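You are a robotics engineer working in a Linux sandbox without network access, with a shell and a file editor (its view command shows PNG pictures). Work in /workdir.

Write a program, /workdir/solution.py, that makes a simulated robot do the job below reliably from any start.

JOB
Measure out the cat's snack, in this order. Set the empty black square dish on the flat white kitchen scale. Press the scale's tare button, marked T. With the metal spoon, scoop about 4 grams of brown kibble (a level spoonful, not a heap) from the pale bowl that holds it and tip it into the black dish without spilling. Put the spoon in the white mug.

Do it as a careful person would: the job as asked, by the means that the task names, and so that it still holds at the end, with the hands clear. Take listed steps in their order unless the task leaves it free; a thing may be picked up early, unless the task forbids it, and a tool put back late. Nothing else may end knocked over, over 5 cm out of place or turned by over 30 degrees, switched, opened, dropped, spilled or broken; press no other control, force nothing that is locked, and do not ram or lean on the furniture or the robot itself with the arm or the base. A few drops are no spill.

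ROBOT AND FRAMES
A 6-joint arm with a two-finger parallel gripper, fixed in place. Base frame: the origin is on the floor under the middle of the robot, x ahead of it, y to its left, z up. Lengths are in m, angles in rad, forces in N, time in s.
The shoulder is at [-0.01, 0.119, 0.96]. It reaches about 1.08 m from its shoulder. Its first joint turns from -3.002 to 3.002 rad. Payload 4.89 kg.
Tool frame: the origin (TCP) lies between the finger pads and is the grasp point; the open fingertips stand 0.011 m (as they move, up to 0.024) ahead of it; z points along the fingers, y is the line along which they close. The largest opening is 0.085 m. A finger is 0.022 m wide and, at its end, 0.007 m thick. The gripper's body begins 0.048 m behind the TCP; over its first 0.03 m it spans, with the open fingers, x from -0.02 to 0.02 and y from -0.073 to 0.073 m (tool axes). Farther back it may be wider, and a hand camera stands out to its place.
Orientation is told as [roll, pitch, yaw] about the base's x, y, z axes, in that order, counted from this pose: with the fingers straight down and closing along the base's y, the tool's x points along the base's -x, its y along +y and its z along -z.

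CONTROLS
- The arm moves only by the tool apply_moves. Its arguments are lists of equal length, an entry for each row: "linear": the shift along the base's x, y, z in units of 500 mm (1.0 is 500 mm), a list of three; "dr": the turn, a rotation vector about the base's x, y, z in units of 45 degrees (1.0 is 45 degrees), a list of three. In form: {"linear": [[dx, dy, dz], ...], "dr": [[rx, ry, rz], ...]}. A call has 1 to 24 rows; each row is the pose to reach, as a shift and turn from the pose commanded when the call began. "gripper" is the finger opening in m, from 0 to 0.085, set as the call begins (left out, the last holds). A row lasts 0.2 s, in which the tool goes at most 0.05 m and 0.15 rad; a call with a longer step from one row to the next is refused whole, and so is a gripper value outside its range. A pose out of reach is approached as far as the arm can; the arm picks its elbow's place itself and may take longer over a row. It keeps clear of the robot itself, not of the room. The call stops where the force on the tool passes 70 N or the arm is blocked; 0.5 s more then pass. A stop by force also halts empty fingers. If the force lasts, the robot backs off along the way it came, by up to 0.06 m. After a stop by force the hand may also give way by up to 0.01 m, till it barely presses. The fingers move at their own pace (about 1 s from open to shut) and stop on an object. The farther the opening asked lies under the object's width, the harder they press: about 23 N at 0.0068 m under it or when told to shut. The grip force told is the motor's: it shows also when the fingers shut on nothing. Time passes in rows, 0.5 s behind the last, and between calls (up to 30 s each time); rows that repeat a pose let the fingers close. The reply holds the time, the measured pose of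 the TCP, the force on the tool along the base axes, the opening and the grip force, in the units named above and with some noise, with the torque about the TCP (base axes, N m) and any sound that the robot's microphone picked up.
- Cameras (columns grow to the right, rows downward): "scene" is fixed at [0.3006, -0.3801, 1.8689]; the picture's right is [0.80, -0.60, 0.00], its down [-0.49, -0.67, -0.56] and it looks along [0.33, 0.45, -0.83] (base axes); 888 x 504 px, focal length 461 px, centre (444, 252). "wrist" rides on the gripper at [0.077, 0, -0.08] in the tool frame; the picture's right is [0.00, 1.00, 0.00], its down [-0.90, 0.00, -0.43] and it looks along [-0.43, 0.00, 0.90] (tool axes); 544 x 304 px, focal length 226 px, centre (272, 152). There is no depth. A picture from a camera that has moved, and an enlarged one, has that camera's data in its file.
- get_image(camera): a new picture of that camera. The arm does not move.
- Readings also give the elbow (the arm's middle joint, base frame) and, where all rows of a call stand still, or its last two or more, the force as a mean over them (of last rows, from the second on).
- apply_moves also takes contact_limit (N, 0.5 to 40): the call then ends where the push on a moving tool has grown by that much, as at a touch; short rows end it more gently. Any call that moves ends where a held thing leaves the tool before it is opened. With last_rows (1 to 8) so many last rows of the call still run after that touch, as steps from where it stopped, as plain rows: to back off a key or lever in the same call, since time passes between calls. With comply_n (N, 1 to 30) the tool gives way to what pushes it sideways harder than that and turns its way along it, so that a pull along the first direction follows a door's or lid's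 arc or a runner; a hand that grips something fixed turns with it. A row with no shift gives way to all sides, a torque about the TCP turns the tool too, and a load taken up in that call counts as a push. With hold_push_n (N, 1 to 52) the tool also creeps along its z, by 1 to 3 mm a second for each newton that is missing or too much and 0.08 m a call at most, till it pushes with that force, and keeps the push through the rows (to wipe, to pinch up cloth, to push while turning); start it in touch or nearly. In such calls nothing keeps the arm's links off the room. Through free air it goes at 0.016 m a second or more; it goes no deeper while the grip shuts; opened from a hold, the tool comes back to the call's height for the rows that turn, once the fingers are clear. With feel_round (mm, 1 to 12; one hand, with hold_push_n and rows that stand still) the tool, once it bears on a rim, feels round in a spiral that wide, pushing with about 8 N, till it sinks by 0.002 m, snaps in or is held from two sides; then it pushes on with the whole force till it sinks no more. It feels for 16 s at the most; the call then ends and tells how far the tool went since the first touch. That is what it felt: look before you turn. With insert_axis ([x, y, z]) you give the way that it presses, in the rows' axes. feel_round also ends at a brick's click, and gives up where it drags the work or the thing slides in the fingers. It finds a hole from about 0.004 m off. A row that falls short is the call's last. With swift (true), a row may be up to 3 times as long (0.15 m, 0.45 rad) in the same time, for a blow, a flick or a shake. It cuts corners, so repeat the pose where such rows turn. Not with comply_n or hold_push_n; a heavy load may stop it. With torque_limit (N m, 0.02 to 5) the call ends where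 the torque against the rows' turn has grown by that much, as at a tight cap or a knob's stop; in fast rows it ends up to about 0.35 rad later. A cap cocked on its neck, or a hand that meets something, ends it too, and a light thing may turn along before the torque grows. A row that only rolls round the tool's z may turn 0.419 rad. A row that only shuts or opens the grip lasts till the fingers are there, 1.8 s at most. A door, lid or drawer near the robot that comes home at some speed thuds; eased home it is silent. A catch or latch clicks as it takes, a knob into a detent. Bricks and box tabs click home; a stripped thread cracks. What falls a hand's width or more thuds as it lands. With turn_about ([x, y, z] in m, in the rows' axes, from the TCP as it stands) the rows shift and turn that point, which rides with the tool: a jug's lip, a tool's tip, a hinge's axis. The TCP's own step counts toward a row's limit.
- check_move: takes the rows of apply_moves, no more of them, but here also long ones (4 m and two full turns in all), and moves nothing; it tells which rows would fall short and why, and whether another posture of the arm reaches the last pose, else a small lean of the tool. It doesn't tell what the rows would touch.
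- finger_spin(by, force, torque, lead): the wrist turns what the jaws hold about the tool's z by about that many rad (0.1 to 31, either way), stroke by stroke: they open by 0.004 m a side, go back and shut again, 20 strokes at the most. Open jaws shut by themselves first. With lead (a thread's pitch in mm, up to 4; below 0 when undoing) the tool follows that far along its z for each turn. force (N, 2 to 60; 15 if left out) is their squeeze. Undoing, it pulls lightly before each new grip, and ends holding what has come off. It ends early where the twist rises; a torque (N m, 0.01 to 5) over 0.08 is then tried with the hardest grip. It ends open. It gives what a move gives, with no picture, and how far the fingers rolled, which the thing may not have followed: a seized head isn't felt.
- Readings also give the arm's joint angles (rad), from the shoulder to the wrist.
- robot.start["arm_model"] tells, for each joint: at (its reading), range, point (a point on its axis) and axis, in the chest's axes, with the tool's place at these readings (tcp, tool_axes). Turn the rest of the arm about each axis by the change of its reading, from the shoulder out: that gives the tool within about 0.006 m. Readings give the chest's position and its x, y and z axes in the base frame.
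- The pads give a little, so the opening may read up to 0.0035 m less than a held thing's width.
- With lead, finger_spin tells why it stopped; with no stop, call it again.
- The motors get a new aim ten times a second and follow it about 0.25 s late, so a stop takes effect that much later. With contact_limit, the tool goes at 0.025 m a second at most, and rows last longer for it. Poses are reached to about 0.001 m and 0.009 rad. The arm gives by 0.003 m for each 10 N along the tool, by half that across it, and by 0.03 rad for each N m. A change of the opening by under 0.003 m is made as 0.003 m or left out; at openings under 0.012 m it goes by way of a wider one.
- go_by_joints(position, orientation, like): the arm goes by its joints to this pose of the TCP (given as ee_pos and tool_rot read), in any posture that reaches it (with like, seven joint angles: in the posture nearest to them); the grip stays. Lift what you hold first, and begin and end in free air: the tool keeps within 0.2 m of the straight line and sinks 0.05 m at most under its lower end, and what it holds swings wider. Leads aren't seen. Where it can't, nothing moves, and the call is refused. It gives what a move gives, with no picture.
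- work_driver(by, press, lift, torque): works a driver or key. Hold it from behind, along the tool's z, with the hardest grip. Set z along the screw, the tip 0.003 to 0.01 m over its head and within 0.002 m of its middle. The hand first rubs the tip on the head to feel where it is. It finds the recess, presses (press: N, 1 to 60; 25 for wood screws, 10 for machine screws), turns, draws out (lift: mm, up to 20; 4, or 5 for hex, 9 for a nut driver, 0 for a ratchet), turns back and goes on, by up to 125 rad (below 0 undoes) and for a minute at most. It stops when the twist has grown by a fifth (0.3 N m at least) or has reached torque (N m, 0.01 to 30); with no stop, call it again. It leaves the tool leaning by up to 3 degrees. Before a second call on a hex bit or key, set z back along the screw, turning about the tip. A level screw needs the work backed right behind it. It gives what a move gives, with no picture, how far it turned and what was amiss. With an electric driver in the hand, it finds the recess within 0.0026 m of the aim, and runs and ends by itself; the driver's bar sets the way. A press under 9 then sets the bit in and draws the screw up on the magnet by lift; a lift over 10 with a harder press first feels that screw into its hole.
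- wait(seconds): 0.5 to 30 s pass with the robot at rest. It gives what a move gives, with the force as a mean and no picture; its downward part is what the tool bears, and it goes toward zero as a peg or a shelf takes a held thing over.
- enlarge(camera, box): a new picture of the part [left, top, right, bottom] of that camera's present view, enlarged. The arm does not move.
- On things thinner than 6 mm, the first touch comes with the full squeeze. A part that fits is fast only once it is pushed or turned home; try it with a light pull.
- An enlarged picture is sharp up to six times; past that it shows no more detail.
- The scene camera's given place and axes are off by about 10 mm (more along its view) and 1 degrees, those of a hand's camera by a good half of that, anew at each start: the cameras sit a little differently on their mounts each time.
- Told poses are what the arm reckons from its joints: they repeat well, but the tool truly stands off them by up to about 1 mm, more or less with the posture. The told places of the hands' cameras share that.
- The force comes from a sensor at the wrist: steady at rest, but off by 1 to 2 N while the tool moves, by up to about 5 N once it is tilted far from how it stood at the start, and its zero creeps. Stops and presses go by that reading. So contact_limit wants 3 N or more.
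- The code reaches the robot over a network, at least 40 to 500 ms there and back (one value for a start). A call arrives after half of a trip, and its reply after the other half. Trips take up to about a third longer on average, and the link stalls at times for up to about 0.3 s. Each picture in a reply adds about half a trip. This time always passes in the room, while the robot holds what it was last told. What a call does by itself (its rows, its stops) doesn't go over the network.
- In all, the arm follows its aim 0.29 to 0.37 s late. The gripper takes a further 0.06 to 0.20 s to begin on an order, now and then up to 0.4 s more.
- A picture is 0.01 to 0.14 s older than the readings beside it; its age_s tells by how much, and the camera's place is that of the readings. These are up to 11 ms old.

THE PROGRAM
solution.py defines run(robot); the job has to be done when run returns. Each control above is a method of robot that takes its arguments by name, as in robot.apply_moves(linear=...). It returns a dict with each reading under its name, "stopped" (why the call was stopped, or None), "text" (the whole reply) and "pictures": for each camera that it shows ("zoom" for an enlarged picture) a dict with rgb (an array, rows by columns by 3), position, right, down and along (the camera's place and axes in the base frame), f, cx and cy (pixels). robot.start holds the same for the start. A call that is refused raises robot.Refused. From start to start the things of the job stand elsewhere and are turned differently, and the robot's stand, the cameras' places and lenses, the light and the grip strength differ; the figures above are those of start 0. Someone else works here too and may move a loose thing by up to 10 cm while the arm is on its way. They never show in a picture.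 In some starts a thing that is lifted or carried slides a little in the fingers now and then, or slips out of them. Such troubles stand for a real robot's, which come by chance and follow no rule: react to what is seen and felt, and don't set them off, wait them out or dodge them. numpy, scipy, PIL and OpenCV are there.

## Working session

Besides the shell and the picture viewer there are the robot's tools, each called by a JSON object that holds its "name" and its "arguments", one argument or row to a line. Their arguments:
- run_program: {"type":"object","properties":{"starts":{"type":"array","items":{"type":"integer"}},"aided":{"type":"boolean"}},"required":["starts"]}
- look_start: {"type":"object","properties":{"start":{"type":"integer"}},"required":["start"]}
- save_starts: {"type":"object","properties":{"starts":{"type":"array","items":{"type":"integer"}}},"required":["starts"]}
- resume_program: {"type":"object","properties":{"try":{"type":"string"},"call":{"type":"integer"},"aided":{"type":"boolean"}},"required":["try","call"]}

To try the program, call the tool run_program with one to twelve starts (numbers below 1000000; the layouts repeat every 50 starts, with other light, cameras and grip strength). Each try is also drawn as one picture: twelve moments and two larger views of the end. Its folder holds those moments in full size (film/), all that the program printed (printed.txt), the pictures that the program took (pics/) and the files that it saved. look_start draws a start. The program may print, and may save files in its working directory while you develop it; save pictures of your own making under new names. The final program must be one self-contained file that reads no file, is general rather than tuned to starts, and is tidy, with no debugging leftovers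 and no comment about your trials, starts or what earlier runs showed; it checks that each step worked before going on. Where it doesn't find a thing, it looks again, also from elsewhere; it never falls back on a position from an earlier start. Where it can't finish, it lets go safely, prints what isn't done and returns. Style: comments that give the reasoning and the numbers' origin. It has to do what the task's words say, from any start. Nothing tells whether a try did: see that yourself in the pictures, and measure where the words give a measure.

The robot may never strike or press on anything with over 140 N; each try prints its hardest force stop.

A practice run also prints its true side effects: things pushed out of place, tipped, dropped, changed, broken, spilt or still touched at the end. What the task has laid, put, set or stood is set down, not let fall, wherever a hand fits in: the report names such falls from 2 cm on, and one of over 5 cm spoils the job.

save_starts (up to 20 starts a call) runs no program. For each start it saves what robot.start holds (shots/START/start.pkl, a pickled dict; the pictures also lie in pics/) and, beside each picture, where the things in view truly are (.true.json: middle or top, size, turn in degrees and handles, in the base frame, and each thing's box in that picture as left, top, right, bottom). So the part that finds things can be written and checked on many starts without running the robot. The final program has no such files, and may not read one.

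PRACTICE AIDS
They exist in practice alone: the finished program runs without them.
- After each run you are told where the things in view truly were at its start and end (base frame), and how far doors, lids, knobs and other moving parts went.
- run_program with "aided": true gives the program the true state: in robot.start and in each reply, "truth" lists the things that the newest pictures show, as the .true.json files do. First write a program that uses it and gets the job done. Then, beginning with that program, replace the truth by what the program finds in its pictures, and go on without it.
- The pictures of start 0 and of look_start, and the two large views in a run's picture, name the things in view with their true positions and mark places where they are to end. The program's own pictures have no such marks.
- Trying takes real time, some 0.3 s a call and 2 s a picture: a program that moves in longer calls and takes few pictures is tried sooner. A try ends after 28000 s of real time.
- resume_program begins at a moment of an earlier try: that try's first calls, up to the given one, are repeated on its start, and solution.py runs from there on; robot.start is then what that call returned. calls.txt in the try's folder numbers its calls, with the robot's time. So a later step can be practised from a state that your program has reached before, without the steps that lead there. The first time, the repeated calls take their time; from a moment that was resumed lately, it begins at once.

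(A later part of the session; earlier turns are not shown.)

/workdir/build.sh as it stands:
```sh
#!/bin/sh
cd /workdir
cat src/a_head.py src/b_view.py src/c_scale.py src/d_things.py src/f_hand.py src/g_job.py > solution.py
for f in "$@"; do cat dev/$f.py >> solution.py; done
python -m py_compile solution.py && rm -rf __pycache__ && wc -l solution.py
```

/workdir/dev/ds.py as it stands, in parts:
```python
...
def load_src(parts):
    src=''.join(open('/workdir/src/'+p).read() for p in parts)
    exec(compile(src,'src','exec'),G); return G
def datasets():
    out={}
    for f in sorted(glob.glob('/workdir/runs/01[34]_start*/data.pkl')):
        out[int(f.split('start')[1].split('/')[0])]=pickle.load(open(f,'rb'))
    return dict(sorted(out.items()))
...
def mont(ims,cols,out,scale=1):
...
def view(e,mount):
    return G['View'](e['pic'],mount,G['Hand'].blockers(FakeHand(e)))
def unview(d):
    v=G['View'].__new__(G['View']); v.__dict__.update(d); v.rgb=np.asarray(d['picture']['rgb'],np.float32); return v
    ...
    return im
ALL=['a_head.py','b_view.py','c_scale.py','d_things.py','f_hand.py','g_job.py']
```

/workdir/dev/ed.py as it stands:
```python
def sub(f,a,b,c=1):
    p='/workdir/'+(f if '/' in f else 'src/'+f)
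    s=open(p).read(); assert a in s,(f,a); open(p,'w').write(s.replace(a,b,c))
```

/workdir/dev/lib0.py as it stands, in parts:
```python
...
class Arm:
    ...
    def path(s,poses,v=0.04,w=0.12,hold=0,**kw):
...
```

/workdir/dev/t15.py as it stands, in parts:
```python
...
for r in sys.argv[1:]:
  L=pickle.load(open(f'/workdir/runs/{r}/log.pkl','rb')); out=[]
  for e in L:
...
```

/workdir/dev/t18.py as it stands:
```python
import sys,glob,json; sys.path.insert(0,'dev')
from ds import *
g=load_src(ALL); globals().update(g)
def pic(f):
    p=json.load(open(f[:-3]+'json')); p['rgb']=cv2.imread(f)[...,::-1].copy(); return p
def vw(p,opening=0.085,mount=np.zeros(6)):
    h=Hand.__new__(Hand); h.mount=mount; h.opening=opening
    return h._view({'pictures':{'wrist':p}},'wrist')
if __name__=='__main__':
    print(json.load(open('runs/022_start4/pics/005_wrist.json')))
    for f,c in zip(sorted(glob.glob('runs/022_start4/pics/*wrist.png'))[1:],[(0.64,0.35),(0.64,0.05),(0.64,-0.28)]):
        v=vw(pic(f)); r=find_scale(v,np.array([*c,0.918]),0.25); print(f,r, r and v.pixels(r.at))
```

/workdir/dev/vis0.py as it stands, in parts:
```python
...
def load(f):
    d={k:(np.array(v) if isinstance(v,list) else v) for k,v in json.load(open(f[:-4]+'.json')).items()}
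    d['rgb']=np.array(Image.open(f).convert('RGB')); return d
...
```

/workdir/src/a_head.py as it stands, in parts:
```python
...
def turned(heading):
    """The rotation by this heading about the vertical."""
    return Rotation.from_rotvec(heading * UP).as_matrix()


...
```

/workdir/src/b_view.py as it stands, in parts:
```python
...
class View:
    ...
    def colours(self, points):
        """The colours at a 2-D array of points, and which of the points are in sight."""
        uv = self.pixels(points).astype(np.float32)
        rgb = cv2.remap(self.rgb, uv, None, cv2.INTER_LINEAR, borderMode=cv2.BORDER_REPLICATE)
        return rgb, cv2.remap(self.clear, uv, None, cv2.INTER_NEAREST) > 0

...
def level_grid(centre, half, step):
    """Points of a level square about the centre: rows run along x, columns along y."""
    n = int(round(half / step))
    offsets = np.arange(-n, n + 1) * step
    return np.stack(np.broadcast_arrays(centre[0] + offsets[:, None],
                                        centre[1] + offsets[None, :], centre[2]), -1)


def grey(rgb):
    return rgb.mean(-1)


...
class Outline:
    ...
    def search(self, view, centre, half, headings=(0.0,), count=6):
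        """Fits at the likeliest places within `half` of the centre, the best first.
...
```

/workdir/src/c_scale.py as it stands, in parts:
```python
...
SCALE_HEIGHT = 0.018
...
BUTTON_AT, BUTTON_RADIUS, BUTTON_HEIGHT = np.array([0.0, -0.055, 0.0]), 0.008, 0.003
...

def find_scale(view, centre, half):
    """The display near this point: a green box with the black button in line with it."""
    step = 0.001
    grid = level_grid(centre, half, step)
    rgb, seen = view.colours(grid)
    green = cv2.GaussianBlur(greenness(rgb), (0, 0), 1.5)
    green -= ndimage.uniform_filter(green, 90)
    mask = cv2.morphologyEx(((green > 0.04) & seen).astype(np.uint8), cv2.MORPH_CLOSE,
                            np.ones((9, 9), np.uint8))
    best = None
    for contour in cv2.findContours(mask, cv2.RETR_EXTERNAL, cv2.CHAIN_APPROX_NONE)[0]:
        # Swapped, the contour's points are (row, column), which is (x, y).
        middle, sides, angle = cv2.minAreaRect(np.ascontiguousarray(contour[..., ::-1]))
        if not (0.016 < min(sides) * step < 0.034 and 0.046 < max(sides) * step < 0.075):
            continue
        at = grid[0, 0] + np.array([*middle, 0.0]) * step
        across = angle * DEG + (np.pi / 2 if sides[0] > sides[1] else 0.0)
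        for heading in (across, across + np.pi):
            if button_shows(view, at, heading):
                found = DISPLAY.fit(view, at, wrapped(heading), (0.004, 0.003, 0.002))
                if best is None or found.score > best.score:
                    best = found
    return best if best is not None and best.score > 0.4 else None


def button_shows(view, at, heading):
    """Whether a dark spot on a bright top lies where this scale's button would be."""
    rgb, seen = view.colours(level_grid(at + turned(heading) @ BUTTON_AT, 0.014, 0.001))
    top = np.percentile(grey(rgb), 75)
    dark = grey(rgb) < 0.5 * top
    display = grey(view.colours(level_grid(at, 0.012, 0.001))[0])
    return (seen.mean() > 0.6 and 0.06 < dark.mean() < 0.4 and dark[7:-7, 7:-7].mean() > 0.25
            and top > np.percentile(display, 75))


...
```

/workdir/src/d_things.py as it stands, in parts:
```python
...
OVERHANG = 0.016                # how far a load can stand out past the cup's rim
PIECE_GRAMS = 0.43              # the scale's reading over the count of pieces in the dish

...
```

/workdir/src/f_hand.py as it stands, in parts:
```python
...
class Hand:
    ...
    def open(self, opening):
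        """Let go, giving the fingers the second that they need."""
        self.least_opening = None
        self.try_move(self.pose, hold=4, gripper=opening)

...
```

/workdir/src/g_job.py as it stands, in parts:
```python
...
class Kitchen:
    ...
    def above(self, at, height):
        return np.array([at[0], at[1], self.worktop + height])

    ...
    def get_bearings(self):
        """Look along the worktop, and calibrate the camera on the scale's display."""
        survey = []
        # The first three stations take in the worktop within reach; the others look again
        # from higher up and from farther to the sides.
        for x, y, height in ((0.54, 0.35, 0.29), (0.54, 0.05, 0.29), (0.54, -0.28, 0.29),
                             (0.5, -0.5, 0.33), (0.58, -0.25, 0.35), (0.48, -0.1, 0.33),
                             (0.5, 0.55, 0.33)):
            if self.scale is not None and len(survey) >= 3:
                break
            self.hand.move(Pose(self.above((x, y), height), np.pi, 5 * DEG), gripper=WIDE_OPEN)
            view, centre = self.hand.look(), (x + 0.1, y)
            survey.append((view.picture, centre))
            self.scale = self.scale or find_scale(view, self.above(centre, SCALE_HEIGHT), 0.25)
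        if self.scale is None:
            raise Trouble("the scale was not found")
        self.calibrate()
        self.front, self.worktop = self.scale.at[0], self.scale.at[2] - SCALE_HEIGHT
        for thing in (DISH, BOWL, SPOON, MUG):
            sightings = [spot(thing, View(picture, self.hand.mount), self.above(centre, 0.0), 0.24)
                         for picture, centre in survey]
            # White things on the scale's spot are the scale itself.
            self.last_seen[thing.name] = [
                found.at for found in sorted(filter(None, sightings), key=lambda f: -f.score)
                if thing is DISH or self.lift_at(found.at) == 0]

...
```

```bash
cd /workdir && cat > dev/t19.py <<'E'
import sys,glob,json; sys.path.insert(0,'dev')
from t18 import *
def stats(view,f):
    rgb, seen = view.colours(level_grid(f.at + turned(f.heading) @ BUTTON_AT, 0.014, 0.001))
    top = np.percentile(grey(rgb), 75)
    display = grey(view.colours(level_grid(f.at, 0.012, 0.001))[0])
    return top/np.median(grey(view.rgb)), top/np.percentile(grey(view.rgb),90), np.percentile(display,75)/top
out=[]
for s,d in datasets().items():
    for e,y in zip([e for e in d['log'] if e['tag']=='survey'],(0.35,0.05,-0.28)):
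        v=vw(e['pic']); r=find_scale(v,np.array([0.64,y,0.918]),0.25)
        if r: print(s,y,r.at[:2].round(2),'%.2f'%r.score,np.round(stats(v,r),2))
for run in ('022_start4',):
    for f,y in zip(sorted(glob.glob(f'runs/{run}/pics/*wrist.png'))[1:],(0.35,0.05,-0.28)):
        v=vw(pic(f)); r=find_scale(v,np.array([0.64,y,0.918]),0.25)
        if r: print(run,y,r.at[:2].round(2),'%.2f'%r.score,np.round(stats(v,r),2))
E
python dev/t19.py
```

```text
1 -0.28 [ 0.51 -0.31] 0.89 [2.76 1.01 0.82]
2 -0.28 [ 0.57 -0.32] 0.89 [1.88 1.04 0.8 ]
3 -0.28 [ 0.52 -0.36] 0.80 [2.34 1.04 0.78]
5 -0.28 [ 0.51 -0.25] 0.94 [2.67 1.01 0.79]
6 -0.28 [ 0.56 -0.32] 0.90 [2.04 1.02 0.81]
7 -0.28 [ 0.57 -0.31] 0.89 [1.89 1.01 0.8 ]
9 0.35 [0.87 0.2 ] 0.56 [2.09 1.09 0.16]
9 -0.28 [ 0.51 -0.32] 0.79 [2.35 1.01 0.79]
13 -0.28 [ 0.52 -0.3 ] 0.93 [2.47 1.02 0.81]
17 -0.28 [ 0.52 -0.31] 0.90 [2.37 1.02 0.78]
18 -0.28 [ 0.56 -0.26] 0.96 [2.02 1.   0.81]
022_start4 0.05 [ 0.76 -0.1 ] 0.58 [0.69 0.37 0.22]
022_start4 -0.28 [ 0.57 -0.3 ] 0.94 [1.89 1.01 0.8 ]
```

```bash
cd /workdir && python - <<'E'
import sys; sys.path.insert(0,'dev')
from ed import sub
sub('c_scale.py','''def find_scale(view, centre, half):''','''def find_scale(view, centre, half, least_score=0.4):''')
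sub('c_scale.py','''best.score > 0.4 else None''','''best.score > least_score else None''')
sub('c_scale.py','''    """Whether a dark spot on a bright top lies where this scale's button would be."""''',
'''    """Whether a dark spot lies where this scale's button would be, on a top that is a
    little brighter than the display (which has 0.8 of the white top's brightness)."""''')
sub('c_scale.py','''            and top > np.percentile(display, 75))''','''            and 0.55 * top < np.percentile(display, 75) < top)''')
sub('g_job.py','''            self.scale = self.scale or find_scale(view, self.above(centre, SCALE_HEIGHT), 0.25)
''','''            # The hand will go close to this find, so it has to be a sure one.
            self.scale = self.scale or find_scale(view, self.above(centre, SCALE_HEIGHT), 0.25, 0.65)
''')
E
cat > dev/t20.py <<'E'
import sys,pickle; sys.path.insert(0,'dev')
from ds import *
g=load_src(ALL); globals().update(g)
ims=[]
for r in sys.argv[1:]:
    L=pickle.load(open(f'runs/{r}/log.pkl','rb'))
    for tag in ('count','dish'):
        es=[e for e in L if e['tag']==tag]
        if not es: ims.append(np.zeros((304,304,3))); continue
        e=es[-1]; v=unview(e['views'][0] if tag=='count' else e['view'])
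        im=255*(v.rgb/np.percentile(v.rgb,99.5)).clip(0,1)**0.6
        im=im[:,120:424].copy()
        cv2.putText(im,r[4:]+' '+str(e.get('n','')),(3,295),0,0.6,(0,255,0),2); ims.append(im)
mont(ims,6,'a',0.7 if len(ims)>6 else 1)
E
python dev/t20.py 022_start1 022_start3 022_start7; grep -h mouth runs/022_start*/trace.txt; ./build.sh trace
```

```text
 222.7 mouth change [0.507, 0.203, 0.094]
 184.2 mouth change [0.58, 0.239, 0.075]
 180.2 mouth change [0.55, 0.244, 0.099]
1385 solution.py
```

View /workdir/view/a.png

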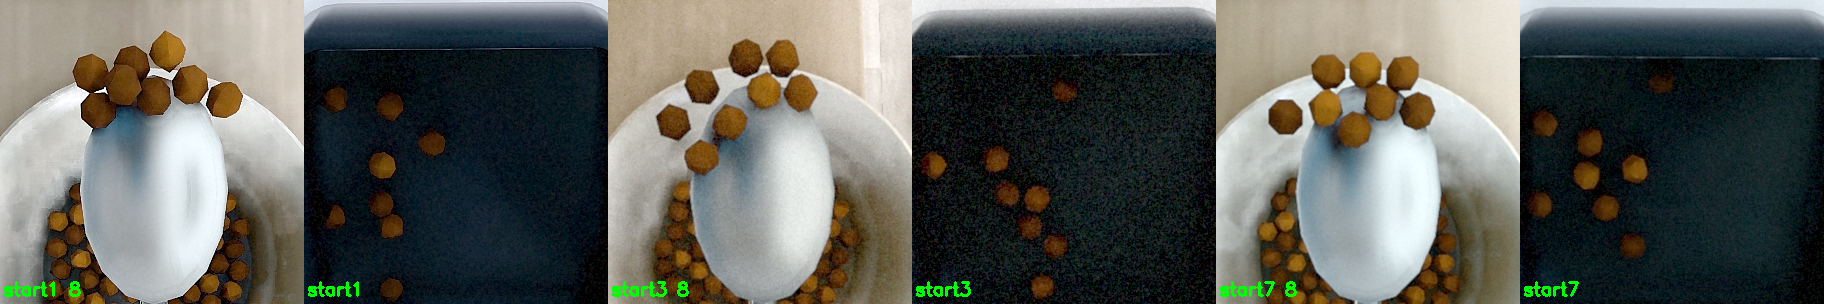

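```bash
cd /workdir && sed -i 's/^PIECE_GRAMS = 0.43 /PIECE_GRAMS = 0.45 /' src/d_things.py && ./build.sh trace
```

```text
1385 solution.py
```

{"name": "run_program", "arguments": {
  "starts": [4,0,8,9,10,11,12,13,14,16]
}}

```text
start 4: the program ran to its end; ended at 237 s after 133 calls; force stops 0; side effects: none; picture: runs/023_start4/film.png
truly, at the start (base frame, m): feeder dish middle [0.592, -0.066, 0.932], turned -162.0 degrees; kitchen scale pan top [0.668, -0.31, 0.928], turned -90.0 degrees; kitchen scale tare button middle [0.564, -0.365, 0.929], slid to -0.0 (shut 0.0, open 0.002); dessert spoon middle [0.603, 0.329, 0.914], turned 1.0 degrees; cat bowl middle [0.62, 0.122, 0.932], turned 19.0 degrees; mug middle [0.816, 0.274, 0.96], turned -120.0 degrees; frother lid middle [0.785, -0.15, 1.098], turned -110.0 degrees; frothing jug middle [0.793, -0.128, 1.022], turned -110.0 degrees; milk frother start button middle [0.727, -0.129, 0.941], slid to -0.0 (shut 0.0, open 0.002); kitchen scale middle [0.65, -0.31, 0.919], turned -90.0 degrees; milk frother middle [0.785, -0.15, 0.939], turned -110.0 degrees
truly, at the end (base frame, m): feeder dish middle [0.668, -0.309, 0.95], turned -180.0 degrees; kitchen scale pan top [0.668, -0.31, 0.928], turned -90.0 degrees; kitchen scale tare button middle [0.564, -0.365, 0.929], slid to -0.0 (shut 0.0, open 0.002); dessert spoon middle [0.846, 0.286, 0.995], turned 2.0 degrees; cat bowl middle [0.62, 0.122, 0.932], turned 19.0 degrees; mug middle [0.816, 0.274, 0.96], turned -120.0 degrees; kitchen scale middle [0.65, -0.31, 0.919], turned -90.0 degrees; microwave door middle [0.798, -0.409, 1.046], turned to 0.0 degrees (shut 0.0, open 100.0); frother lid middle [0.785, -0.15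, 1.098], turned -110.0 degrees; match box middle [0.87, -0.29, 1.184], turned -10.0 degrees; frothing jug middle [0.793, -0.128, 1.022], turned -110.0 degrees; milk frother start button middle [0.727, -0.129, 0.941], slid to -0.0 (shut 0.0, open 0.002); chocolate gift box middle [0.66, -0.54, 0.942], turned -94.0 degrees; milk frother middle [0.785, -0.15, 0.939], turned -110.0 degrees; microwave power dial middle [0.77, -0.639, 1.097], turned to 180.0 degrees (shut 0.0, open 180.0); microwave timer dial middle [0.77, -0.639, 1.004], turned to 0.0 degrees (shut 0.0, open 300.0)
truly, parts that move: kitchen scale tare button slides from 0 (shut) to 2 (open) mm: -0 at the start, -0 to 1.5 on the way, -0 at the end; milk frother start button slides from 0 (shut) to 2 (open) mm: -0 at the start, -0 to -0 on the way, -0 at the end; kettle lid turns from 0 (shut) to 82 (open) degrees: -0 at the start, -0 to -0 on the way, -0 at the end; washing machine soap drawer slides from 0 (shut) to 200 (open) mm: 0 at the start, 0 to 0 on the way, 0 at the end; microwave door turns from 0 (shut) to 100 (open) degrees: 0 at the start, 0 to 0 on the way, 0 at the end; microwave power dial turns from 0 (shut) to 180 (open) degrees: 180 at the start, 180 to 180 on the way, 180 at the end; microwave turntable turns from 0 (shut) to 90 (open) degrees: 0 at the start, 0 to 0 on the way, 0 at the end; microwave timer dial turns from 0 (shut) to 300 (open) degrees: 0 at the start, 0 to 0 on the way, 0 at the end
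Done: the scale shows 4 g, and the spoon is in the mug.
counts [10, 10, 9]

start 0: the program ran to its end; ended at 199 s after 125 calls; force stops 0; side effects: none; picture: runs/023_start0/film.png
truly, at the start (base frame, m): feeder dish middle [0.628, -0.141, 0.932], turned 79.0 degrees; kitchen scale pan top [0.668, -0.31, 0.928], turned -90.0 degrees; kitchen scale tare button middle [0.564, -0.365, 0.929], slid to -0.0 (shut 0.0, open 0.002); dessert spoon middle [0.64, 0.38, 0.914], turned -133.0 degrees; cat bowl middle [0.625, 0.143, 0.932], turned -2.0 degrees; mug middle [0.816, 0.274, 0.96], turned -120.0 degrees
truly, at the end (base frame, m): feeder dish middle [0.67, -0.311, 0.95], turned 90.0 degrees; kitchen scale pan top [0.668, -0.31, 0.928], turned -90.0 degrees; kitchen scale tare button middle [0.564, -0.365, 0.929], slid to -0.0 (shut 0.0, open 0.002); dessert spoon middle [0.847, 0.286, 0.995], turned -5.0 degrees; cat bowl middle [0.625, 0.143, 0.932], turned -2.0 degrees; mug middle [0.816, 0.274, 0.96], turned -120.0 degrees; kitchen scale middle [0.65, -0.31, 0.919], turned -90.0 degrees; microwave door middle [0.798, -0.409, 1.046], turned to 0.0 degrees (shut 0.0, open 100.0); frother lid middle [0.785, -0.15, 1.098], turned -110.0 degrees; match box middle [0.87, -0.29, 1.184], turned -10.0 degrees; frothing jug middle [0.793, -0.128, 1.022], turned -110.0 degrees; milk frother start button middle [0.727, -0.129, 0.941], slid to -0.0 (shut 0.0, open 0.002); chocolate gift box middle [0.66, -0.54, 0.942], turned -94.0 degrees; milk frother middle [0.785, -0.15, 0.939], turned -110.0 degrees; microwave power dial middle [0.77, -0.639, 1.097], turned to 180.0 degrees (shut 0.0, open 180.0); microwave timer dial middle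 [0.77, -0.639, 1.004], turned to 0.0 degrees (shut 0.0, open 300.0)
truly, parts that move: kitchen scale tare button slides from 0 (shut) to 2 (open) mm: -0 at the start, -0 to 1.4 on the way, -0 at the end; kettle lid turns from 0 (shut) to 82 (open) degrees: -0 at the start, -0 to -0 on the way, -0 at the end; milk frother start button slides from 0 (shut) to 2 (open) mm: -0 at the start, -0 to -0 on the way, -0 at the end; washing machine soap drawer slides from 0 (shut) to 200 (open) mm: 0 at the start, 0 to 0 on the way, 0 at the end; microwave door turns from 0 (shut) to 100 (open) degrees: 0 at the start, 0 to 0 on the way, 0 at the end; microwave power dial turns from 0 (shut) to 180 (open) degrees: 180 at the start, 180 to 180 on the way, 180 at the end; microwave turntable turns from 0 (shut) to 90 (open) degrees: 0 at the start, 0 to 0 on the way, 0 at the end; microwave timer dial turns from 0 (shut) to 300 (open) degrees: 0 at the start, 0 to 0 on the way, 0 at the end
Done: the scale shows 4 g, and the spoon is in the mug.
counts [7, 8]

start 8: the program ran to its end; ended at 238 s after 149 calls; force stops 0; side effects: none; picture: runs/023_start8/film.png
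truly, at the start (base frame, m): feeder dish middle [0.667, -0.086, 0.932], turned -134.0 degrees; kitchen scale pan top [0.718, -0.26, 0.928], turned -90.0 degrees; kitchen scale tare button middle [0.614, -0.315, 0.929], slid to -0.0 (shut 0.0, open 0.002); dessert spoon middle [0.669, 0.375, 0.914], turned -20.0 degrees; cat bowl middle [0.645, 0.107, 0.932], turned 40.0 degrees; mug middle [0.866, 0.324, 0.96], turned -120.0 degrees
truly, at the end (base frame, m): feeder dish middle [0.719, -0.26, 0.95], turned -90.0 degrees; kitchen scale pan top [0.718, -0.26, 0.928], turned -90.0 degrees; kitchen scale tare button middle [0.614, -0.315, 0.929], slid to -0.0 (shut 0.0, open 0.002); cat bowl middle [0.645, 0.107, 0.932], turned 40.0 degrees; mug middle [0.866, 0.324, 0.96], turned -120.0 degrees; kitchen scale middle [0.7, -0.26, 0.919], turned -90.0 degrees; microwave door middle [0.848, -0.359, 1.046], turned to 0.0 degrees (shut 0.0, open 100.0); frother lid middle [0.835, -0.1, 1.098], turned -110.0 degrees; match box middle [0.92, -0.24, 1.184], turned -10.0 degrees; frothing jug middle [0.843, -0.078, 1.022], turned -110.0 degrees; milk frother start button middle [0.777, -0.079, 0.941], slid to -0.0 (shut 0.0, open 0.002); chocolate gift box middle [0.71, -0.49, 0.942], turned -94.0 degrees; milk frother middle [0.835, -0.1, 0.939], turned -110.0 degrees; microwave power dial middle [0.82, -0.588, 1.097], turned to 180.0 degrees (shut 0.0, open 180.0); microwave timer dial middle [0.82, -0.588, 1.004], turned to 0.0 degrees (shut 0.0, open 300.0); popcorn bag middle [1.03, -0.397, 1.212]
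truly, parts that move: kitchen scale tare button slides from 0 (shut) to 2 (open) mm: -0 at the start, -0 to 1.6 on the way, -0 at the end; kettle lid turns from 0 (shut) to 82 (open) degrees: -0 at the start, -0 to -0 on the way, -0 at the end; milk frother start button slides from 0 (shut) to 2 (open) mm: -0 at the start, -0 to -0 on the way, -0 at the end; washing machine program dial turns from 0 (shut) to 315 (open) degrees: 0 at the start, 0 to 0 on the way, 0 at the end; microwave door turns from 0 (shut) to 100 (open) degrees: 0 at the start, 0 to 0 on the way, 0 at the end; microwave power dial turns from 0 (shut) to 180 (open) degrees: 180 at the start, 180 to 180 on the way, 180 at the end; microwave turntable turns from 0 (shut) to 90 (open) degrees: 0 at the start, 0 to 0 on the way, 0 at the end; microwave timer dial turns from 0 (shut) to 300 (open) degrees: 0 at the start, 0 to 0 on the way, 0 at the end
Done: the scale shows 4 g, and the spoon is in the mug.
counts [10, 12, 11, 11, 9]

start 9: the program ran to its end; ended at 183 s after 116 calls; force stops 0; side effects: none; picture: runs/023_start9/film.png
truly, at the start (base frame, m): feeder dish middle [0.558, -0.14, 0.932], turned -92.0 degrees; kitchen scale pan top [0.618, -0.31, 0.928], turned -90.0 degrees; kitchen scale tare button middle [0.514, -0.365, 0.929], slid to -0.0 (shut 0.0, open 0.002); dessert spoon middle [0.51, 0.424, 0.914], turned -179.0 degrees; cat bowl middle [0.532, 0.057, 0.932], turned 96.0 degrees; mug middle [0.766, 0.274, 0.96], turned -120.0 degrees
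truly, at the end (base frame, m): feeder dish middle [0.619, -0.311, 0.95], turned -90.0 degrees; kitchen scale pan top [0.618, -0.31, 0.928], turned -90.0 degrees; kitchen scale tare button middle [0.514, -0.365, 0.929], slid to -0.0 (shut 0.0, open 0.002); dessert spoon middle [0.796, 0.286, 0.994], turned 5.0 degrees; cat bowl middle [0.532, 0.057, 0.932], turned 96.0 degrees; mug middle [0.766, 0.274, 0.96], turned -120.0 degrees; kitchen scale middle [0.6, -0.31, 0.919], turned -90.0 degrees; microwave door middle [0.748, -0.409, 1.046], turned to 0.0 degrees (shut 0.0, open 100.0); frother lid middle [0.735, -0.15, 1.098], turned -110.0 degrees; match box middle [0.82, -0.29, 1.184], turned -10.0 degrees; frothing jug middle [0.743, -0.128, 1.022], turned -110.0 degrees; milk frother start button middle [0.677, -0.129, 0.941], slid to -0.0 (shut 0.0, open 0.002); chocolate gift box middle [0.61, -0.54, 0.942], turned -94.0 degrees; milk frother middle [0.735, -0.15, 0.939], turned -110.0 degrees; microwave power dial middle [0.72, -0.639, 1.097], turned to 180.0 degrees (shut 0.0, open 180.0); microwave timer dial middle [0.72, -0.639, 1.004], turned to 0.0 degrees (shut 0.0, open 300.0)
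truly, parts that move: kitchen scale tare button slides from 0 (shut) to 2 (open) mm: -0 at the start, -0 to 1.3 on the way, -0 at the end; kettle lid turns from 0 (shut) to 82 (open) degrees: -0 at the start, -0 to -0 on the way, -0 at the end; kettle switch turns from 0 (shut) to 14 (open) degrees: 0 at the start, 0 to 0 on the way, 0 at the end; milk frother start button slides from 0 (shut) to 2 (open) mm: -0 at the start, -0 to -0 on the way, -0 at the end; microwave door turns from 0 (shut) to 100 (open) degrees: 0 at the start, 0 to 0 on the way, 0 at the end; microwave power dial turns from 0 (shut) to 180 (open) degrees: 180 at the start, 180 to 180 on the way, 180 at the end; microwave timer dial turns from 0 (shut) to 300 (open) degrees: 0 at the start, 0 to 0 on the way, 0 at the end; microwave turntable turns from 0 (shut) to 90 (open) degrees: 0 at the start, 0 to 0 on the way, 0 at the end
Done: the scale shows 4 g, and the spoon is in the mug.
counts [9]

start 10: the program ran to its end; ended at 251 s after 148 calls; force stops 0; side effects: none; picture: runs/023_start10/film.png
truly, at the start (base frame, m): feeder dish middle [0.652, -0.087, 0.932], turned -49.0 degrees; kitchen scale pan top [0.718, -0.26, 0.928], turned -90.0 degrees; kitchen scale tare button middle [0.614, -0.315, 0.929], slid to -0.0 (shut 0.0, open 0.002); dessert spoon middle [0.663, 0.385, 0.914], turned 74.0 degrees; cat bowl middle [0.637, 0.16, 0.932], turned -11.0 degrees; mug middle [0.866, 0.324, 0.96], turned -120.0 degrees
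truly, at the end (base frame, m): feeder dish middle [0.718, -0.259, 0.95], turned 0.0 degrees; kitchen scale pan top [0.718, -0.26, 0.928], turned -90.0 degrees; kitchen scale tare button middle [0.614, -0.315, 0.929], slid to -0.0 (shut 0.0, open 0.002); dessert spoon middle [0.895, 0.335, 0.994], turned 11.0 degrees; cat bowl middle [0.637, 0.16, 0.932], turned -11.0 degrees; mug middle [0.866, 0.324, 0.96], turned -120.0 degrees; kitchen scale middle [0.7, -0.26, 0.919], turned -90.0 degrees; microwave door middle [0.848, -0.359, 1.046], turned to 0.0 degrees (shut 0.0, open 100.0); frother lid middle [0.835, -0.1, 1.098], turned -110.0 degrees; match box middle [0.92, -0.24, 1.184], turned -10.0 degrees; frothing jug middle [0.843, -0.078, 1.022], turned -110.0 degrees; milk frother start button middle [0.777, -0.079, 0.941], slid to -0.0 (shut 0.0, open 0.002); chocolate gift box middle [0.71, -0.49, 0.942], turned -94.0 degrees; milk frother middle [0.835, -0.1, 0.939], turned -110.0 degrees; microwave power dial middle [0.82, -0.588, 1.097], turned to 180.0 degrees (shut 0.0, open 180.0); microwave timer dial middle [0.82, -0.588, 1.004], turned to 0.0 degrees (shut 0.0, open 300.0)
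truly, parts that move: kitchen scale tare button slides from 0 (shut) to 2 (open) mm: -0 at the start, -0 to 1.1 on the way, -0 at the end; kettle lid turns from 0 (shut) to 82 (open) degrees: -0 at the start, -0 to -0 on the way, -0 at the end; milk frother start button slides from 0 (shut) to 2 (open) mm: -0 at the start, -0 to -0 on the way, -0 at the end; washing machine program dial turns from 0 (shut) to 315 (open) degrees: 0 at the start, 0 to 0 on the way, 0 at the end; microwave door turns from 0 (shut) to 100 (open) degrees: 0 at the start, 0 to 0 on the way, 0 at the end; microwave power dial turns from 0 (shut) to 180 (open) degrees: 180 at the start, 180 to 180 on the way, 180 at the end; microwave turntable turns from 0 (shut) to 90 (open) degrees: 0 at the start, 0 to 0 on the way, 0 at the end; microwave timer dial turns from 0 (shut) to 300 (open) degrees: 0 at the start, 0 to 0 on the way, 0 at the end
Done: the scale shows 4 g, and the spoon is in the mug.
counts [7, 11, 6, 11, 8]

start 11: the program ran to its end; ended at 213 s after 132 calls; force stops 0; side effects: none; picture: runs/023_start11/film.png
truly, at the start (base frame, m): feeder dish middle [0.592, -0.072, 0.932], turned -140.0 degrees; kitchen scale pan top [0.668, -0.31, 0.928], turned -90.0 degrees; kitchen scale tare button middle [0.564, -0.365, 0.929], slid to -0.0 (shut 0.0, open 0.002); dessert spoon middle [0.631, 0.405, 0.914], turned 59.0 degrees; cat bowl middle [0.592, 0.092, 0.932], turned -170.0 degrees; mug middle [0.816, 0.274, 0.96], turned -120.0 degrees; kettle lid middle [0.868, 0.118, 1.125], turned to -0.0 degrees (shut 0.0, open 82.0); frother lid middle [0.785, -0.15, 1.098], turned -110.0 degrees; frothing jug middle [0.793, -0.128, 1.022], turned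 -110.0 degrees; milk frother start button middle [0.727, -0.129, 0.941], slid to -0.0 (shut 0.0, open 0.002); kettle middle [0.852, 0.141, 1.024], turned 125.0 degrees
truly, at the end (base frame, m): feeder dish middle [0.669, -0.308, 0.95], turned -90.0 degrees; kitchen scale pan top [0.668, -0.31, 0.928], turned -90.0 degrees; kitchen scale tare button middle [0.564, -0.365, 0.929], slid to -0.0 (shut 0.0, open 0.002); dessert spoon middle [0.842, 0.279, 0.992], turned 60.0 degrees; cat bowl middle [0.592, 0.092, 0.932], turned -170.0 degrees; mug middle [0.816, 0.274, 0.96], turned -120.0 degrees; kitchen scale middle [0.65, -0.31, 0.919], turned -90.0 degrees; microwave door middle [0.798, -0.409, 1.046], turned to 0.0 degrees (shut 0.0, open 100.0); frother lid middle [0.785, -0.15, 1.098], turned -110.0 degrees; match box middle [0.87, -0.29, 1.184], turned -10.0 degrees; frothing jug middle [0.793, -0.128, 1.022], turned -110.0 degrees; milk frother start button middle [0.727, -0.129, 0.941], slid to -0.0 (shut 0.0, open 0.002); chocolate gift box middle [0.66, -0.54, 0.942], turned -94.0 degrees; milk frother middle [0.785, -0.15, 0.939], turned -110.0 degrees; microwave timer dial middle [0.77, -0.638, 1.004], turned to 0.0 degrees (shut 0.0, open 300.0); popcorn bag middle [0.98, -0.447, 1.212]
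truly, parts that move: kitchen scale tare button slides from 0 (shut) to 2 (open) mm: -0 at the start, -0 to 1.2 on the way, -0 at the end; kettle lid turns from 0 (shut) to 82 (open) degrees: -0 at the start, -0 to -0 on the way, -0 at the end; milk frother start button slides from 0 (shut) to 2 (open) mm: -0 at the start, -0 to -0 on the way, -0 at the end; dishwasher start button slides from 0 (shut) to 2 (open) mm: -0 at the start, -0 to -0 on the way, -0 at the end; washing machine soap drawer slides from 0 (shut) to 200 (open) mm: 0 at the start, 0 to 0 on the way, 0 at the end; microwave door turns from 0 (shut) to 100 (open) degrees: 0 at the start, 0 to 0 on the way, 0 at the end; microwave power dial turns from 0 (shut) to 180 (open) degrees: 180 at the start, 180 to 180 on the way, 180 at the end; washing machine program dial turns from 0 (shut) to 315 (open) degrees: 0 at the start, 0 to 0 on the way, 0 at the end
Done: the scale shows 4 g, and the spoon is in the mug.
counts [7, 11, 9]

start 12: the program ran to its end; ended at 207 s after 116 calls; force stops 0; side effects: none; picture: runs/023_start12/film.png
truly, at the start (base frame, m): feeder dish middle [0.641, -0.086, 0.932], turned -2.0 degrees; kitchen scale pan top [0.668, -0.31, 0.928], turned -90.0 degrees; kitchen scale tare button middle [0.564, -0.365, 0.929], slid to -0.0 (shut 0.0, open 0.002); dessert spoon middle [0.621, 0.365, 0.914], turned 109.0 degrees; cat bowl middle [0.589, 0.083, 0.932], turned -152.0 degrees; mug middle [0.816, 0.274, 0.96], turned -120.0 degrees; kettle lid middle [0.868, 0.118, 1.125], turned to -0.0 degrees (shut 0.0, open 82.0); frother lid middle [0.785, -0.15, 1.098], turned -110.0 degrees
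truly, at the end (base frame, m): feeder dish middle [0.668, -0.309, 0.95], turned 0.0 degrees; kitchen scale pan top [0.668, -0.31, 0.928], turned -90.0 degrees; kitchen scale tare button middle [0.564, -0.365, 0.929], slid to -0.0 (shut 0.0, open 0.002); dessert spoon middle [0.846, 0.286, 0.995], turned 4.0 degrees; cat bowl middle [0.589, 0.083, 0.932], turned -152.0 degrees; mug middle [0.816, 0.274, 0.96], turned -120.0 degrees; kitchen scale middle [0.65, -0.31, 0.919], turned -90.0 degrees; microwave door middle [0.798, -0.409, 1.046], turned to 0.0 degrees (shut 0.0, open 100.0); frother lid middle [0.785, -0.15, 1.098], turned -110.0 degrees; match box middle [0.87, -0.29, 1.184], turned -10.0 degrees; frothing jug middle [0.793, -0.128, 1.022], turned -110.0 degrees; milk frother start button middle [0.727, -0.129, 0.941], slid to -0.0 (shut 0.0, open 0.002); chocolate gift box middle [0.66, -0.54, 0.942], turned -94.0 degrees; milk frother middle [0.785, -0.15, 0.939], turned -110.0 degrees; microwave power dial middle [0.77, -0.639, 1.097], turned to 180.0 degrees (shut 0.0, open 180.0); microwave timer dial middle [0.77, -0.639, 1.004], turned to 0.0 degrees (shut 0.0, open 300.0)
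truly, parts that move: kitchen scale tare button slides from 0 (shut) to 2 (open) mm: -0 at the start, -0 to 1.5 on the way, -0 at the end; kettle lid turns from 0 (shut) to 82 (open) degrees: -0 at the start, -0 to -0 on the way, -0 at the end; milk frother start button slides from 0 (shut) to 2 (open) mm: -0 at the start, -0 to -0 on the way, -0 at the end; washing machine soap drawer slides from 0 (shut) to 200 (open) mm: 0 at the start, 0 to 0 on the way, 0 at the end; microwave door turns from 0 (shut) to 100 (open) degrees: 0 at the start, 0 to 0 on the way, 0 at the end; microwave power dial turns from 0 (shut) to 180 (open) degrees: 180 at the start, 180 to 180 on the way, 180 at the end; washing machine power button slides from 0 (shut) to 2 (open) mm: -0 at the start, -0 to -0 on the way, -0 at the end; washing machine program dial turns from 0 (shut) to 315 (open) degrees: 0 at the start, 0 to 0 on the way, 0 at the end
Done: the scale shows 4 g, and the spoon is in the mug.
counts [8]

start 13: the program ran to its end; ended at 227 s after 117 calls; force stops 0; side effects: none; picture: runs/023_start13/film.png
truly, at the start (base frame, m): feeder dish middle [0.556, -0.092, 0.932], turned -63.0 degrees; kitchen scale pan top [0.618, -0.31, 0.928], turned -90.0 degrees; kitchen scale tare button middle [0.514, -0.365, 0.929], slid to -0.0 (shut 0.0, open 0.002); dessert spoon middle [0.548, 0.338, 0.914], turned -4.0 degrees; cat bowl middle [0.556, 0.103, 0.932], turned 77.0 degrees; mug middle [0.766, 0.274, 0.96], turned -120.0 degrees; frother lid middle [0.735, -0.15, 1.098], turned -110.0 degrees; frothing jug middle [0.743, -0.128, 1.022], turned -110.0 degrees; milk frother start button middle [0.677, -0.129, 0.941], slid to -0.0 (shut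 0.0, open 0.002); kettle lid middle [0.818, 0.118, 1.125], turned to -0.0 degrees (shut 0.0, open 82.0); milk frother middle [0.735, -0.15, 0.939], turned -110.0 degrees; kitchen scale middle [0.6, -0.31, 0.919], turned -90.0 degrees; match box middle [0.82, -0.29, 1.184], turned -10.0 degrees
truly, at the end (base frame, m): feeder dish middle [0.62, -0.31, 0.95], turned -90.0 degrees; kitchen scale pan top [0.618, -0.31, 0.928], turned -90.0 degrees; kitchen scale tare button middle [0.514, -0.365, 0.929], slid to -0.0 (shut 0.0, open 0.002); dessert spoon middle [0.792, 0.278, 0.992], turned 60.0 degrees; cat bowl middle [0.556, 0.103, 0.932], turned 78.0 degrees; mug middle [0.766, 0.274, 0.96], turned -120.0 degrees; kitchen scale middle [0.6, -0.31, 0.919], turned -90.0 degrees; microwave door middle [0.748, -0.409, 1.046], turned to 0.0 degrees (shut 0.0, open 100.0); frother lid middle [0.735, -0.15, 1.098], turned -110.0 degrees; match box middle [0.82, -0.29, 1.184], turned -10.0 degrees; frothing jug middle [0.743, -0.128, 1.022], turned -110.0 degrees; milk frother start button middle [0.677, -0.129, 0.941], slid to -0.0 (shut 0.0, open 0.002); chocolate gift box middle [0.61, -0.54, 0.942], turned -94.0 degrees; milk frother middle [0.735, -0.15, 0.939], turned -110.0 degrees; microwave power dial middle [0.72, -0.638, 1.097], turned to 180.0 degrees (shut 0.0, open 180.0); microwave timer dial middle [0.72, -0.638, 1.004], turned to 0.0 degrees (shut 0.0, open 300.0)
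truly, parts that move: kitchen scale tare button slides from 0 (shut) to 2 (open) mm: -0 at the start, -0 to 1.2 on the way, -0 at the end; milk frother start button slides from 0 (shut) to 2 (open) mm: -0 at the start, -0 to -0 on the way, -0 at the end; kettle lid turns from 0 (shut) to 82 (open) degrees: -0 at the start, -0 to -0 on the way, -0 at the end; kettle switch turns from 0 (shut) to 14 (open) degrees: 0 at the start, 0 to 0 on the way, 0 at the end; microwave door turns from 0 (shut) to 100 (open) degrees: 0 at the start, 0 to 0 on the way, 0 at the end; microwave power dial turns from 0 (shut) to 180 (open) degrees: 180 at the start, 180 to 180 on the way, 180 at the end; microwave turntable turns from 0 (shut) to 90 (open) degrees: 0 at the start, 0 to 0 on the way, 0 at the end; microwave timer dial turns from 0 (shut) to 300 (open) degrees: 0 at the start, 0 to 0 on the way, 0 at the end
Done: the scale shows 4 g, and the spoon is in the mug.
counts [8]

start 14: the program ran to its end; ended at 196 s after 116 calls; force stops 0; side effects: none; picture: runs/023_start14/film.png
truly, at the start (base frame, m): feeder dish middle [0.667, -0.089, 0.932], turned 115.0 degrees; kitchen scale pan top [0.718, -0.26, 0.928], turned -90.0 degrees; kitchen scale tare button middle [0.614, -0.315, 0.929], slid to -0.0 (shut 0.0, open 0.002); dessert spoon middle [0.689, 0.291, 0.914], turned 122.0 degrees; cat bowl middle [0.67, 0.12, 0.932], turned -90.0 degrees; mug middle [0.866, 0.324, 0.96], turned -120.0 degrees
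truly, at the end (base frame, m): feeder dish middle [0.719, -0.26, 0.95], turned 90.0 degrees; kitchen scale pan top [0.718, -0.26, 0.928], turned -90.0 degrees; kitchen scale tare button middle [0.614, -0.315, 0.929], slid to -0.0 (shut 0.0, open 0.002); dessert spoon middle [0.894, 0.331, 0.992], turned 60.0 degrees; cat bowl middle [0.67, 0.12, 0.932], turned -90.0 degrees; mug middle [0.866, 0.324, 0.96], turned -120.0 degrees; kitchen scale middle [0.7, -0.26, 0.919], turned -90.0 degrees; microwave door middle [0.848, -0.359, 1.046], turned to 0.0 degrees (shut 0.0, open 100.0); frother lid middle [0.835, -0.1, 1.098], turned -110.0 degrees; match box middle [0.92, -0.24, 1.184], turned -10.0 degrees; frothing jug middle [0.843, -0.078, 1.022], turned -110.0 degrees; milk frother start button middle [0.777, -0.079, 0.941], slid to -0.0 (shut 0.0, open 0.002); chocolate gift box middle [0.71, -0.49, 0.942], turned -94.0 degrees; milk frother middle [0.835, -0.1, 0.939], turned -110.0 degrees; microwave power dial middle [0.82, -0.589, 1.097], turned to 180.0 degrees (shut 0.0, open 180.0); microwave timer dial middle [0.82, -0.589, 1.004], turned to 0.0 degrees (shut 0.0, open 300.0)
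truly, parts that move: kitchen scale tare button slides from 0 (shut) to 2 (open) mm: -0 at the start, -0 to 1.4 on the way, -0 at the end; kettle lid turns from 0 (shut) to 82 (open) degrees: -0 at the start, -0 to -0 on the way, -0 at the end; milk frother start button slides from 0 (shut) to 2 (open) mm: -0 at the start, -0 to -0 on the way, -0 at the end; washing machine program dial turns from 0 (shut) to 315 (open) degrees: 0 at the start, 0 to 0 on the way, 0 at the end; microwave door turns from 0 (shut) to 100 (open) degrees: 0 at the start, 0 to 0 on the way, 0 at the end; microwave power dial turns from 0 (shut) to 180 (open) degrees: 180 at the start, 180 to 180 on the way, 180 at the end; microwave turntable turns from 0 (shut) to 90 (open) degrees: 0 at the start, 0 to 0 on the way, 0 at the end; microwave timer dial turns from 0 (shut) to 300 (open) degrees: 0 at the start, 0 to 0 on the way, 0 at the end
Done: the scale shows 4 g, and the spoon is in the mug.
counts [8]

start 16: the program ran to its end; ended at 302 s after 156 calls; force stops 0; side effects: none; picture: runs/023_start16/film.png
truly, at the start (base frame, m): feeder dish middle [0.612, -0.144, 0.932], turned 100.0 degrees; kitchen scale pan top [0.668, -0.31, 0.928], turned -90.0 degrees; kitchen scale tare button middle [0.564, -0.365, 0.929], slid to -0.0 (shut 0.0, open 0.002); dessert spoon middle [0.577, 0.384, 0.914], turned -35.0 degrees; cat bowl middle [0.629, 0.04, 0.932], turned -96.0 degrees; mug middle [0.816, 0.274, 0.96], turned -120.0 degrees
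truly, at the end (base frame, m): feeder dish middle [0.669, -0.31, 0.95], turned 90.0 degrees; kitchen scale pan top [0.668, -0.31, 0.928], turned -90.0 degrees; kitchen scale tare button middle [0.564, -0.365, 0.929], slid to -0.0 (shut 0.0, open 0.002); cat bowl middle [0.629, 0.04, 0.932], turned -96.0 degrees; mug middle [0.816, 0.274, 0.96], turned -120.0 degrees; kitchen scale middle [0.65, -0.31, 0.919], turned -90.0 degrees; microwave door middle [0.798, -0.409, 1.046], turned to 0.0 degrees (shut 0.0, open 100.0); frother lid middle [0.785, -0.15, 1.098], turned -110.0 degrees; match box middle [0.87, -0.29, 1.184], turned -10.0 degrees; frothing jug middle [0.793, -0.128, 1.022], turned -110.0 degrees; milk frother start button middle [0.727, -0.129, 0.941], slid to -0.0 (shut 0.0, open 0.002); chocolate gift box middle [0.66, -0.54, 0.942], turned -94.0 degrees; milk frother middle [0.785, -0.15, 0.939], turned -110.0 degrees; microwave power dial middle [0.77, -0.639, 1.097], turned to 180.0 degrees (shut 0.0, open 180.0); microwave timer dial middle [0.77, -0.639, 1.004], turned to 0.0 degrees (shut 0.0, open 300.0); washing machine power button middle [0.566, -0.27, 0.748], slid to -0.0 (shut 0.0, open 0.002)
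truly, parts that move: kitchen scale tare button slides from 0 (shut) to 2 (open) mm: -0 at the start, -0 to 1.2 on the way, -0 at the end; kettle lid turns from 0 (shut) to 82 (open) degrees: -0 at the start, -0 to -0 on the way, -0 at the end; milk frother start button slides from 0 (shut) to 2 (open) mm: -0 at the start, -0 to -0 on the way, -0 at the end; washing machine soap drawer slides from 0 (shut) to 200 (open) mm: 0 at the start, 0 to 0 on the way, 0 at the end; microwave door turns from 0 (shut) to 100 (open) degrees: 0 at the start, 0 to 0 on the way, 0 at the end; washing machine power button slides from 0 (shut) to 2 (open) mm: -0 at the start, -0 to -0 on the way, -0 at the end; microwave power dial turns from 0 (shut) to 180 (open) degrees: 180 at the start, 180 to 180 on the way, 180 at the end; washing machine program dial turns from 0 (shut) to 315 (open) degrees: 0 at the start, 0 to 0 on the way, 0 at the end
Looking again: the held thing slipped out.
Done: the scale shows 4 g, and the spoon is in the mug.
counts [6, 8]
```

```bash
cd /workdir && grep -H mouth runs/023_start*/trace.txt | cut -c6-; cat > dev/t21.py <<'E'
import sys,pickle,glob; sys.path.insert(0,'dev')
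from ds import *
g=load_src(ALL); globals().update(g)
ims=[]
for r in sys.argv[1:]:
    L=pickle.load(open(f'{r}/log.pkl','rb'))
    es=[e for e in L if e['tag']=='mouth']
    if not es: continue
    for e in (es[-1],es[-2]):
        v=unview(e['view']); im=(255*(v.rgb/255)**0.75)[0:170,90:300].copy()
        cv2.putText(im,r.split('start')[1],(3,160),0,0.6,(0,255,0),2); ims.append(im)
mont(ims,6,'a')
E
python dev/t21.py runs/023_start*; grep -B6 -A8 "left the" runs/023_start16/trace.txt | cut -c1-140
```

```text
023_start0/trace.txt: 187.7 mouth change [0.451, 0.235, 0.112]
023_start10/trace.txt: 239.0 mouth change [0.508, 0.174, 0.069]
023_start11/trace.txt: 201.3 mouth change [0.488, 0.243, 0.097]
023_start12/trace.txt: 192.6 mouth change [0.38, 0.124, 0.062]
023_start13/trace.txt: 212.5 mouth change [0.511, 0.237, 0.095]
023_start14/trace.txt: 183.8 mouth change [0.428, 0.241, 0.119]
023_start16/trace.txt: 287.6 mouth change [0.461, 0.214, 0.088]
023_start4/trace.txt: 224.9 mouth change [0.598, 0.267, 0.107]
023_start8/trace.txt: 225.2 mouth change [0.594, 0.288, 0.14]
023_start9/trace.txt: 170.3 mouth change [0.484, 0.254, 0.088]
 102.0 spot spoon 0.15 -> (0.5773 0.3841 0.9108 h54.9 s0.87)
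 110.3 confirm spoon -> (0.5773 0.3846 0.9108 h54.9 s0.87)
 114.4    stop: stopped in row 6: touchs [0.5824 0.3925 0.9357] [0.8 0.3 0.9]
 117.2 shut_on 0.005 0.013 -> True
 117.2   opening 0.0092 [0.5824 0.3925 0.936 ]
 117.2 seat err 1.3 slide [ 0.8 -0.8  0. ] open 0.0092 True
 122.8    stop: stopped in row 12: the held thing left the tool; the commanded pose is now the measured on [0.5927 0.3078 1.0286] [ 0.3  0.8
 125.9 free_hand -> None
 131.1 spot dish 0.15 -> (0.6676 -0.3104 0.9288 h0.2 s1.00)
 135.3 spot bowl 0.15 -> (0.6277 0.0398 0.9108 h-0.0 s1.00)
 139.4 spot mug 0.15 -> (0.8243 0.2890 0.9108 h-0.0 s0.73)
 143.0 spot spoon 0.15 -> (0.5950 0.3099 0.9108 h101.6 s0.99)
 146.1 spot spoon 0.04 -> (0.5950 0.3100 0.9108 h101.6 s1.00)
 153.1 confirm spoon -> (0.5957 0.3095 0.9108 h101.6 s1.00)
 157.3    stop: stopped in row 7: touchs [0.5941 0.319  0.9357] [0.4 0.4 1.1]
```

View /workdir/view/a.png

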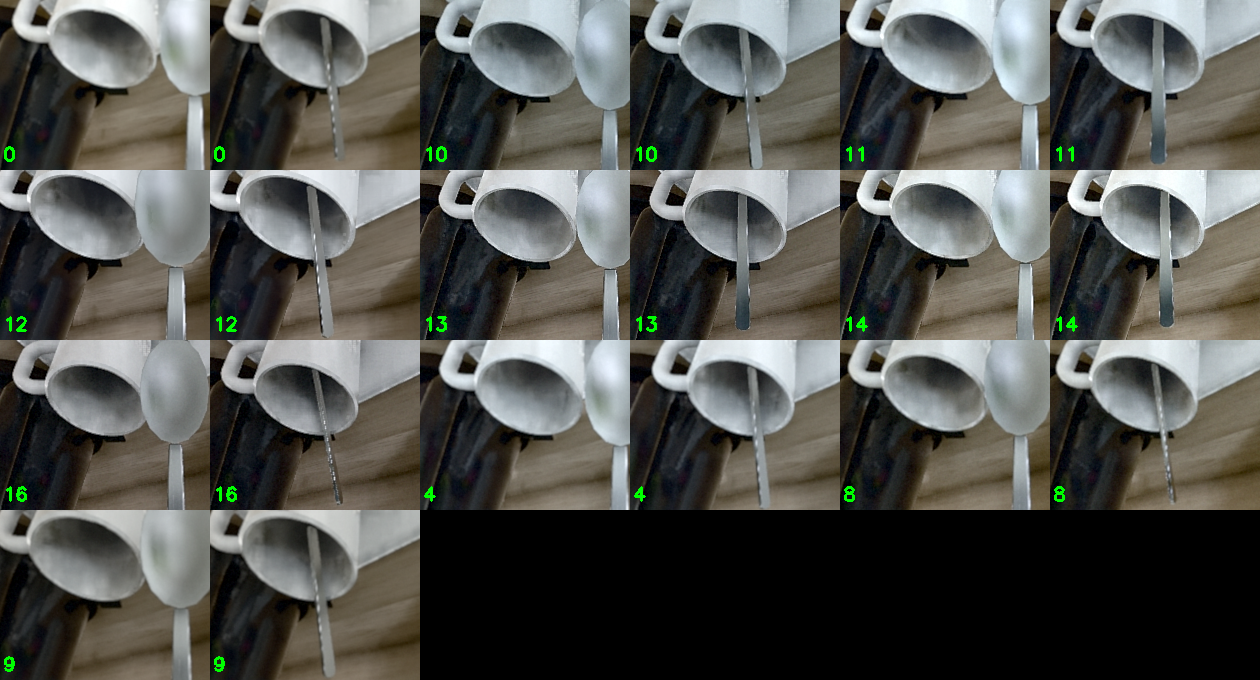

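```bash
cd /workdir && cat > dev/slides.py <<'E'
import sys,re,numpy as np
for r in sys.argv[1:]:
    last=None; out=[]; n=0
    for l in open(r+'/trace.txt'):
        if 'shut_on 0.005' in l: last=None; n+=1
        m=re.search(r'slide \[(.*)\] open (\S+) (\w+)',l)
        if m:
            s=np.array(m.group(1).split(),float)
            if last is None:
                if np.abs(s).max()>2: out.append('g%d start(%.1f,%.1f)'%(n,s[0],s[1]))
            elif np.abs(s-last).max()>1.8: out.append('g%d(%.1f,%.1f)'%(n,(s-last)[0],(s-last)[2]))
            if m.group(3)=='False': out.append('F')
            last=s
        if 'left the' in l: out.append('OUT%d'%n)
    print(r[5:],' '.join(out))
E
python dev/slides.py runs/022_start[137] runs/023_start*; python dev/t20.py $(cd runs; ls -d 023_start*)
```

```text
022_start1 g2 start(-2.7,0.2) g2(1.7,-2.5)
022_start3 g1(-4.7,-0.5) g2(-2.8,-0.7) g2(-5.8,-1.8) F g3(-1.5,-3.1)
022_start7 
023_start0 
023_start10 
023_start11 
023_start12 
023_start13 
023_start14 g2(-5.1,-1.6)
023_start16 OUT1 g3(-3.6,-2.0) F g5(-1.4,-3.9)
023_start4 
023_start8 
023_start9 
```

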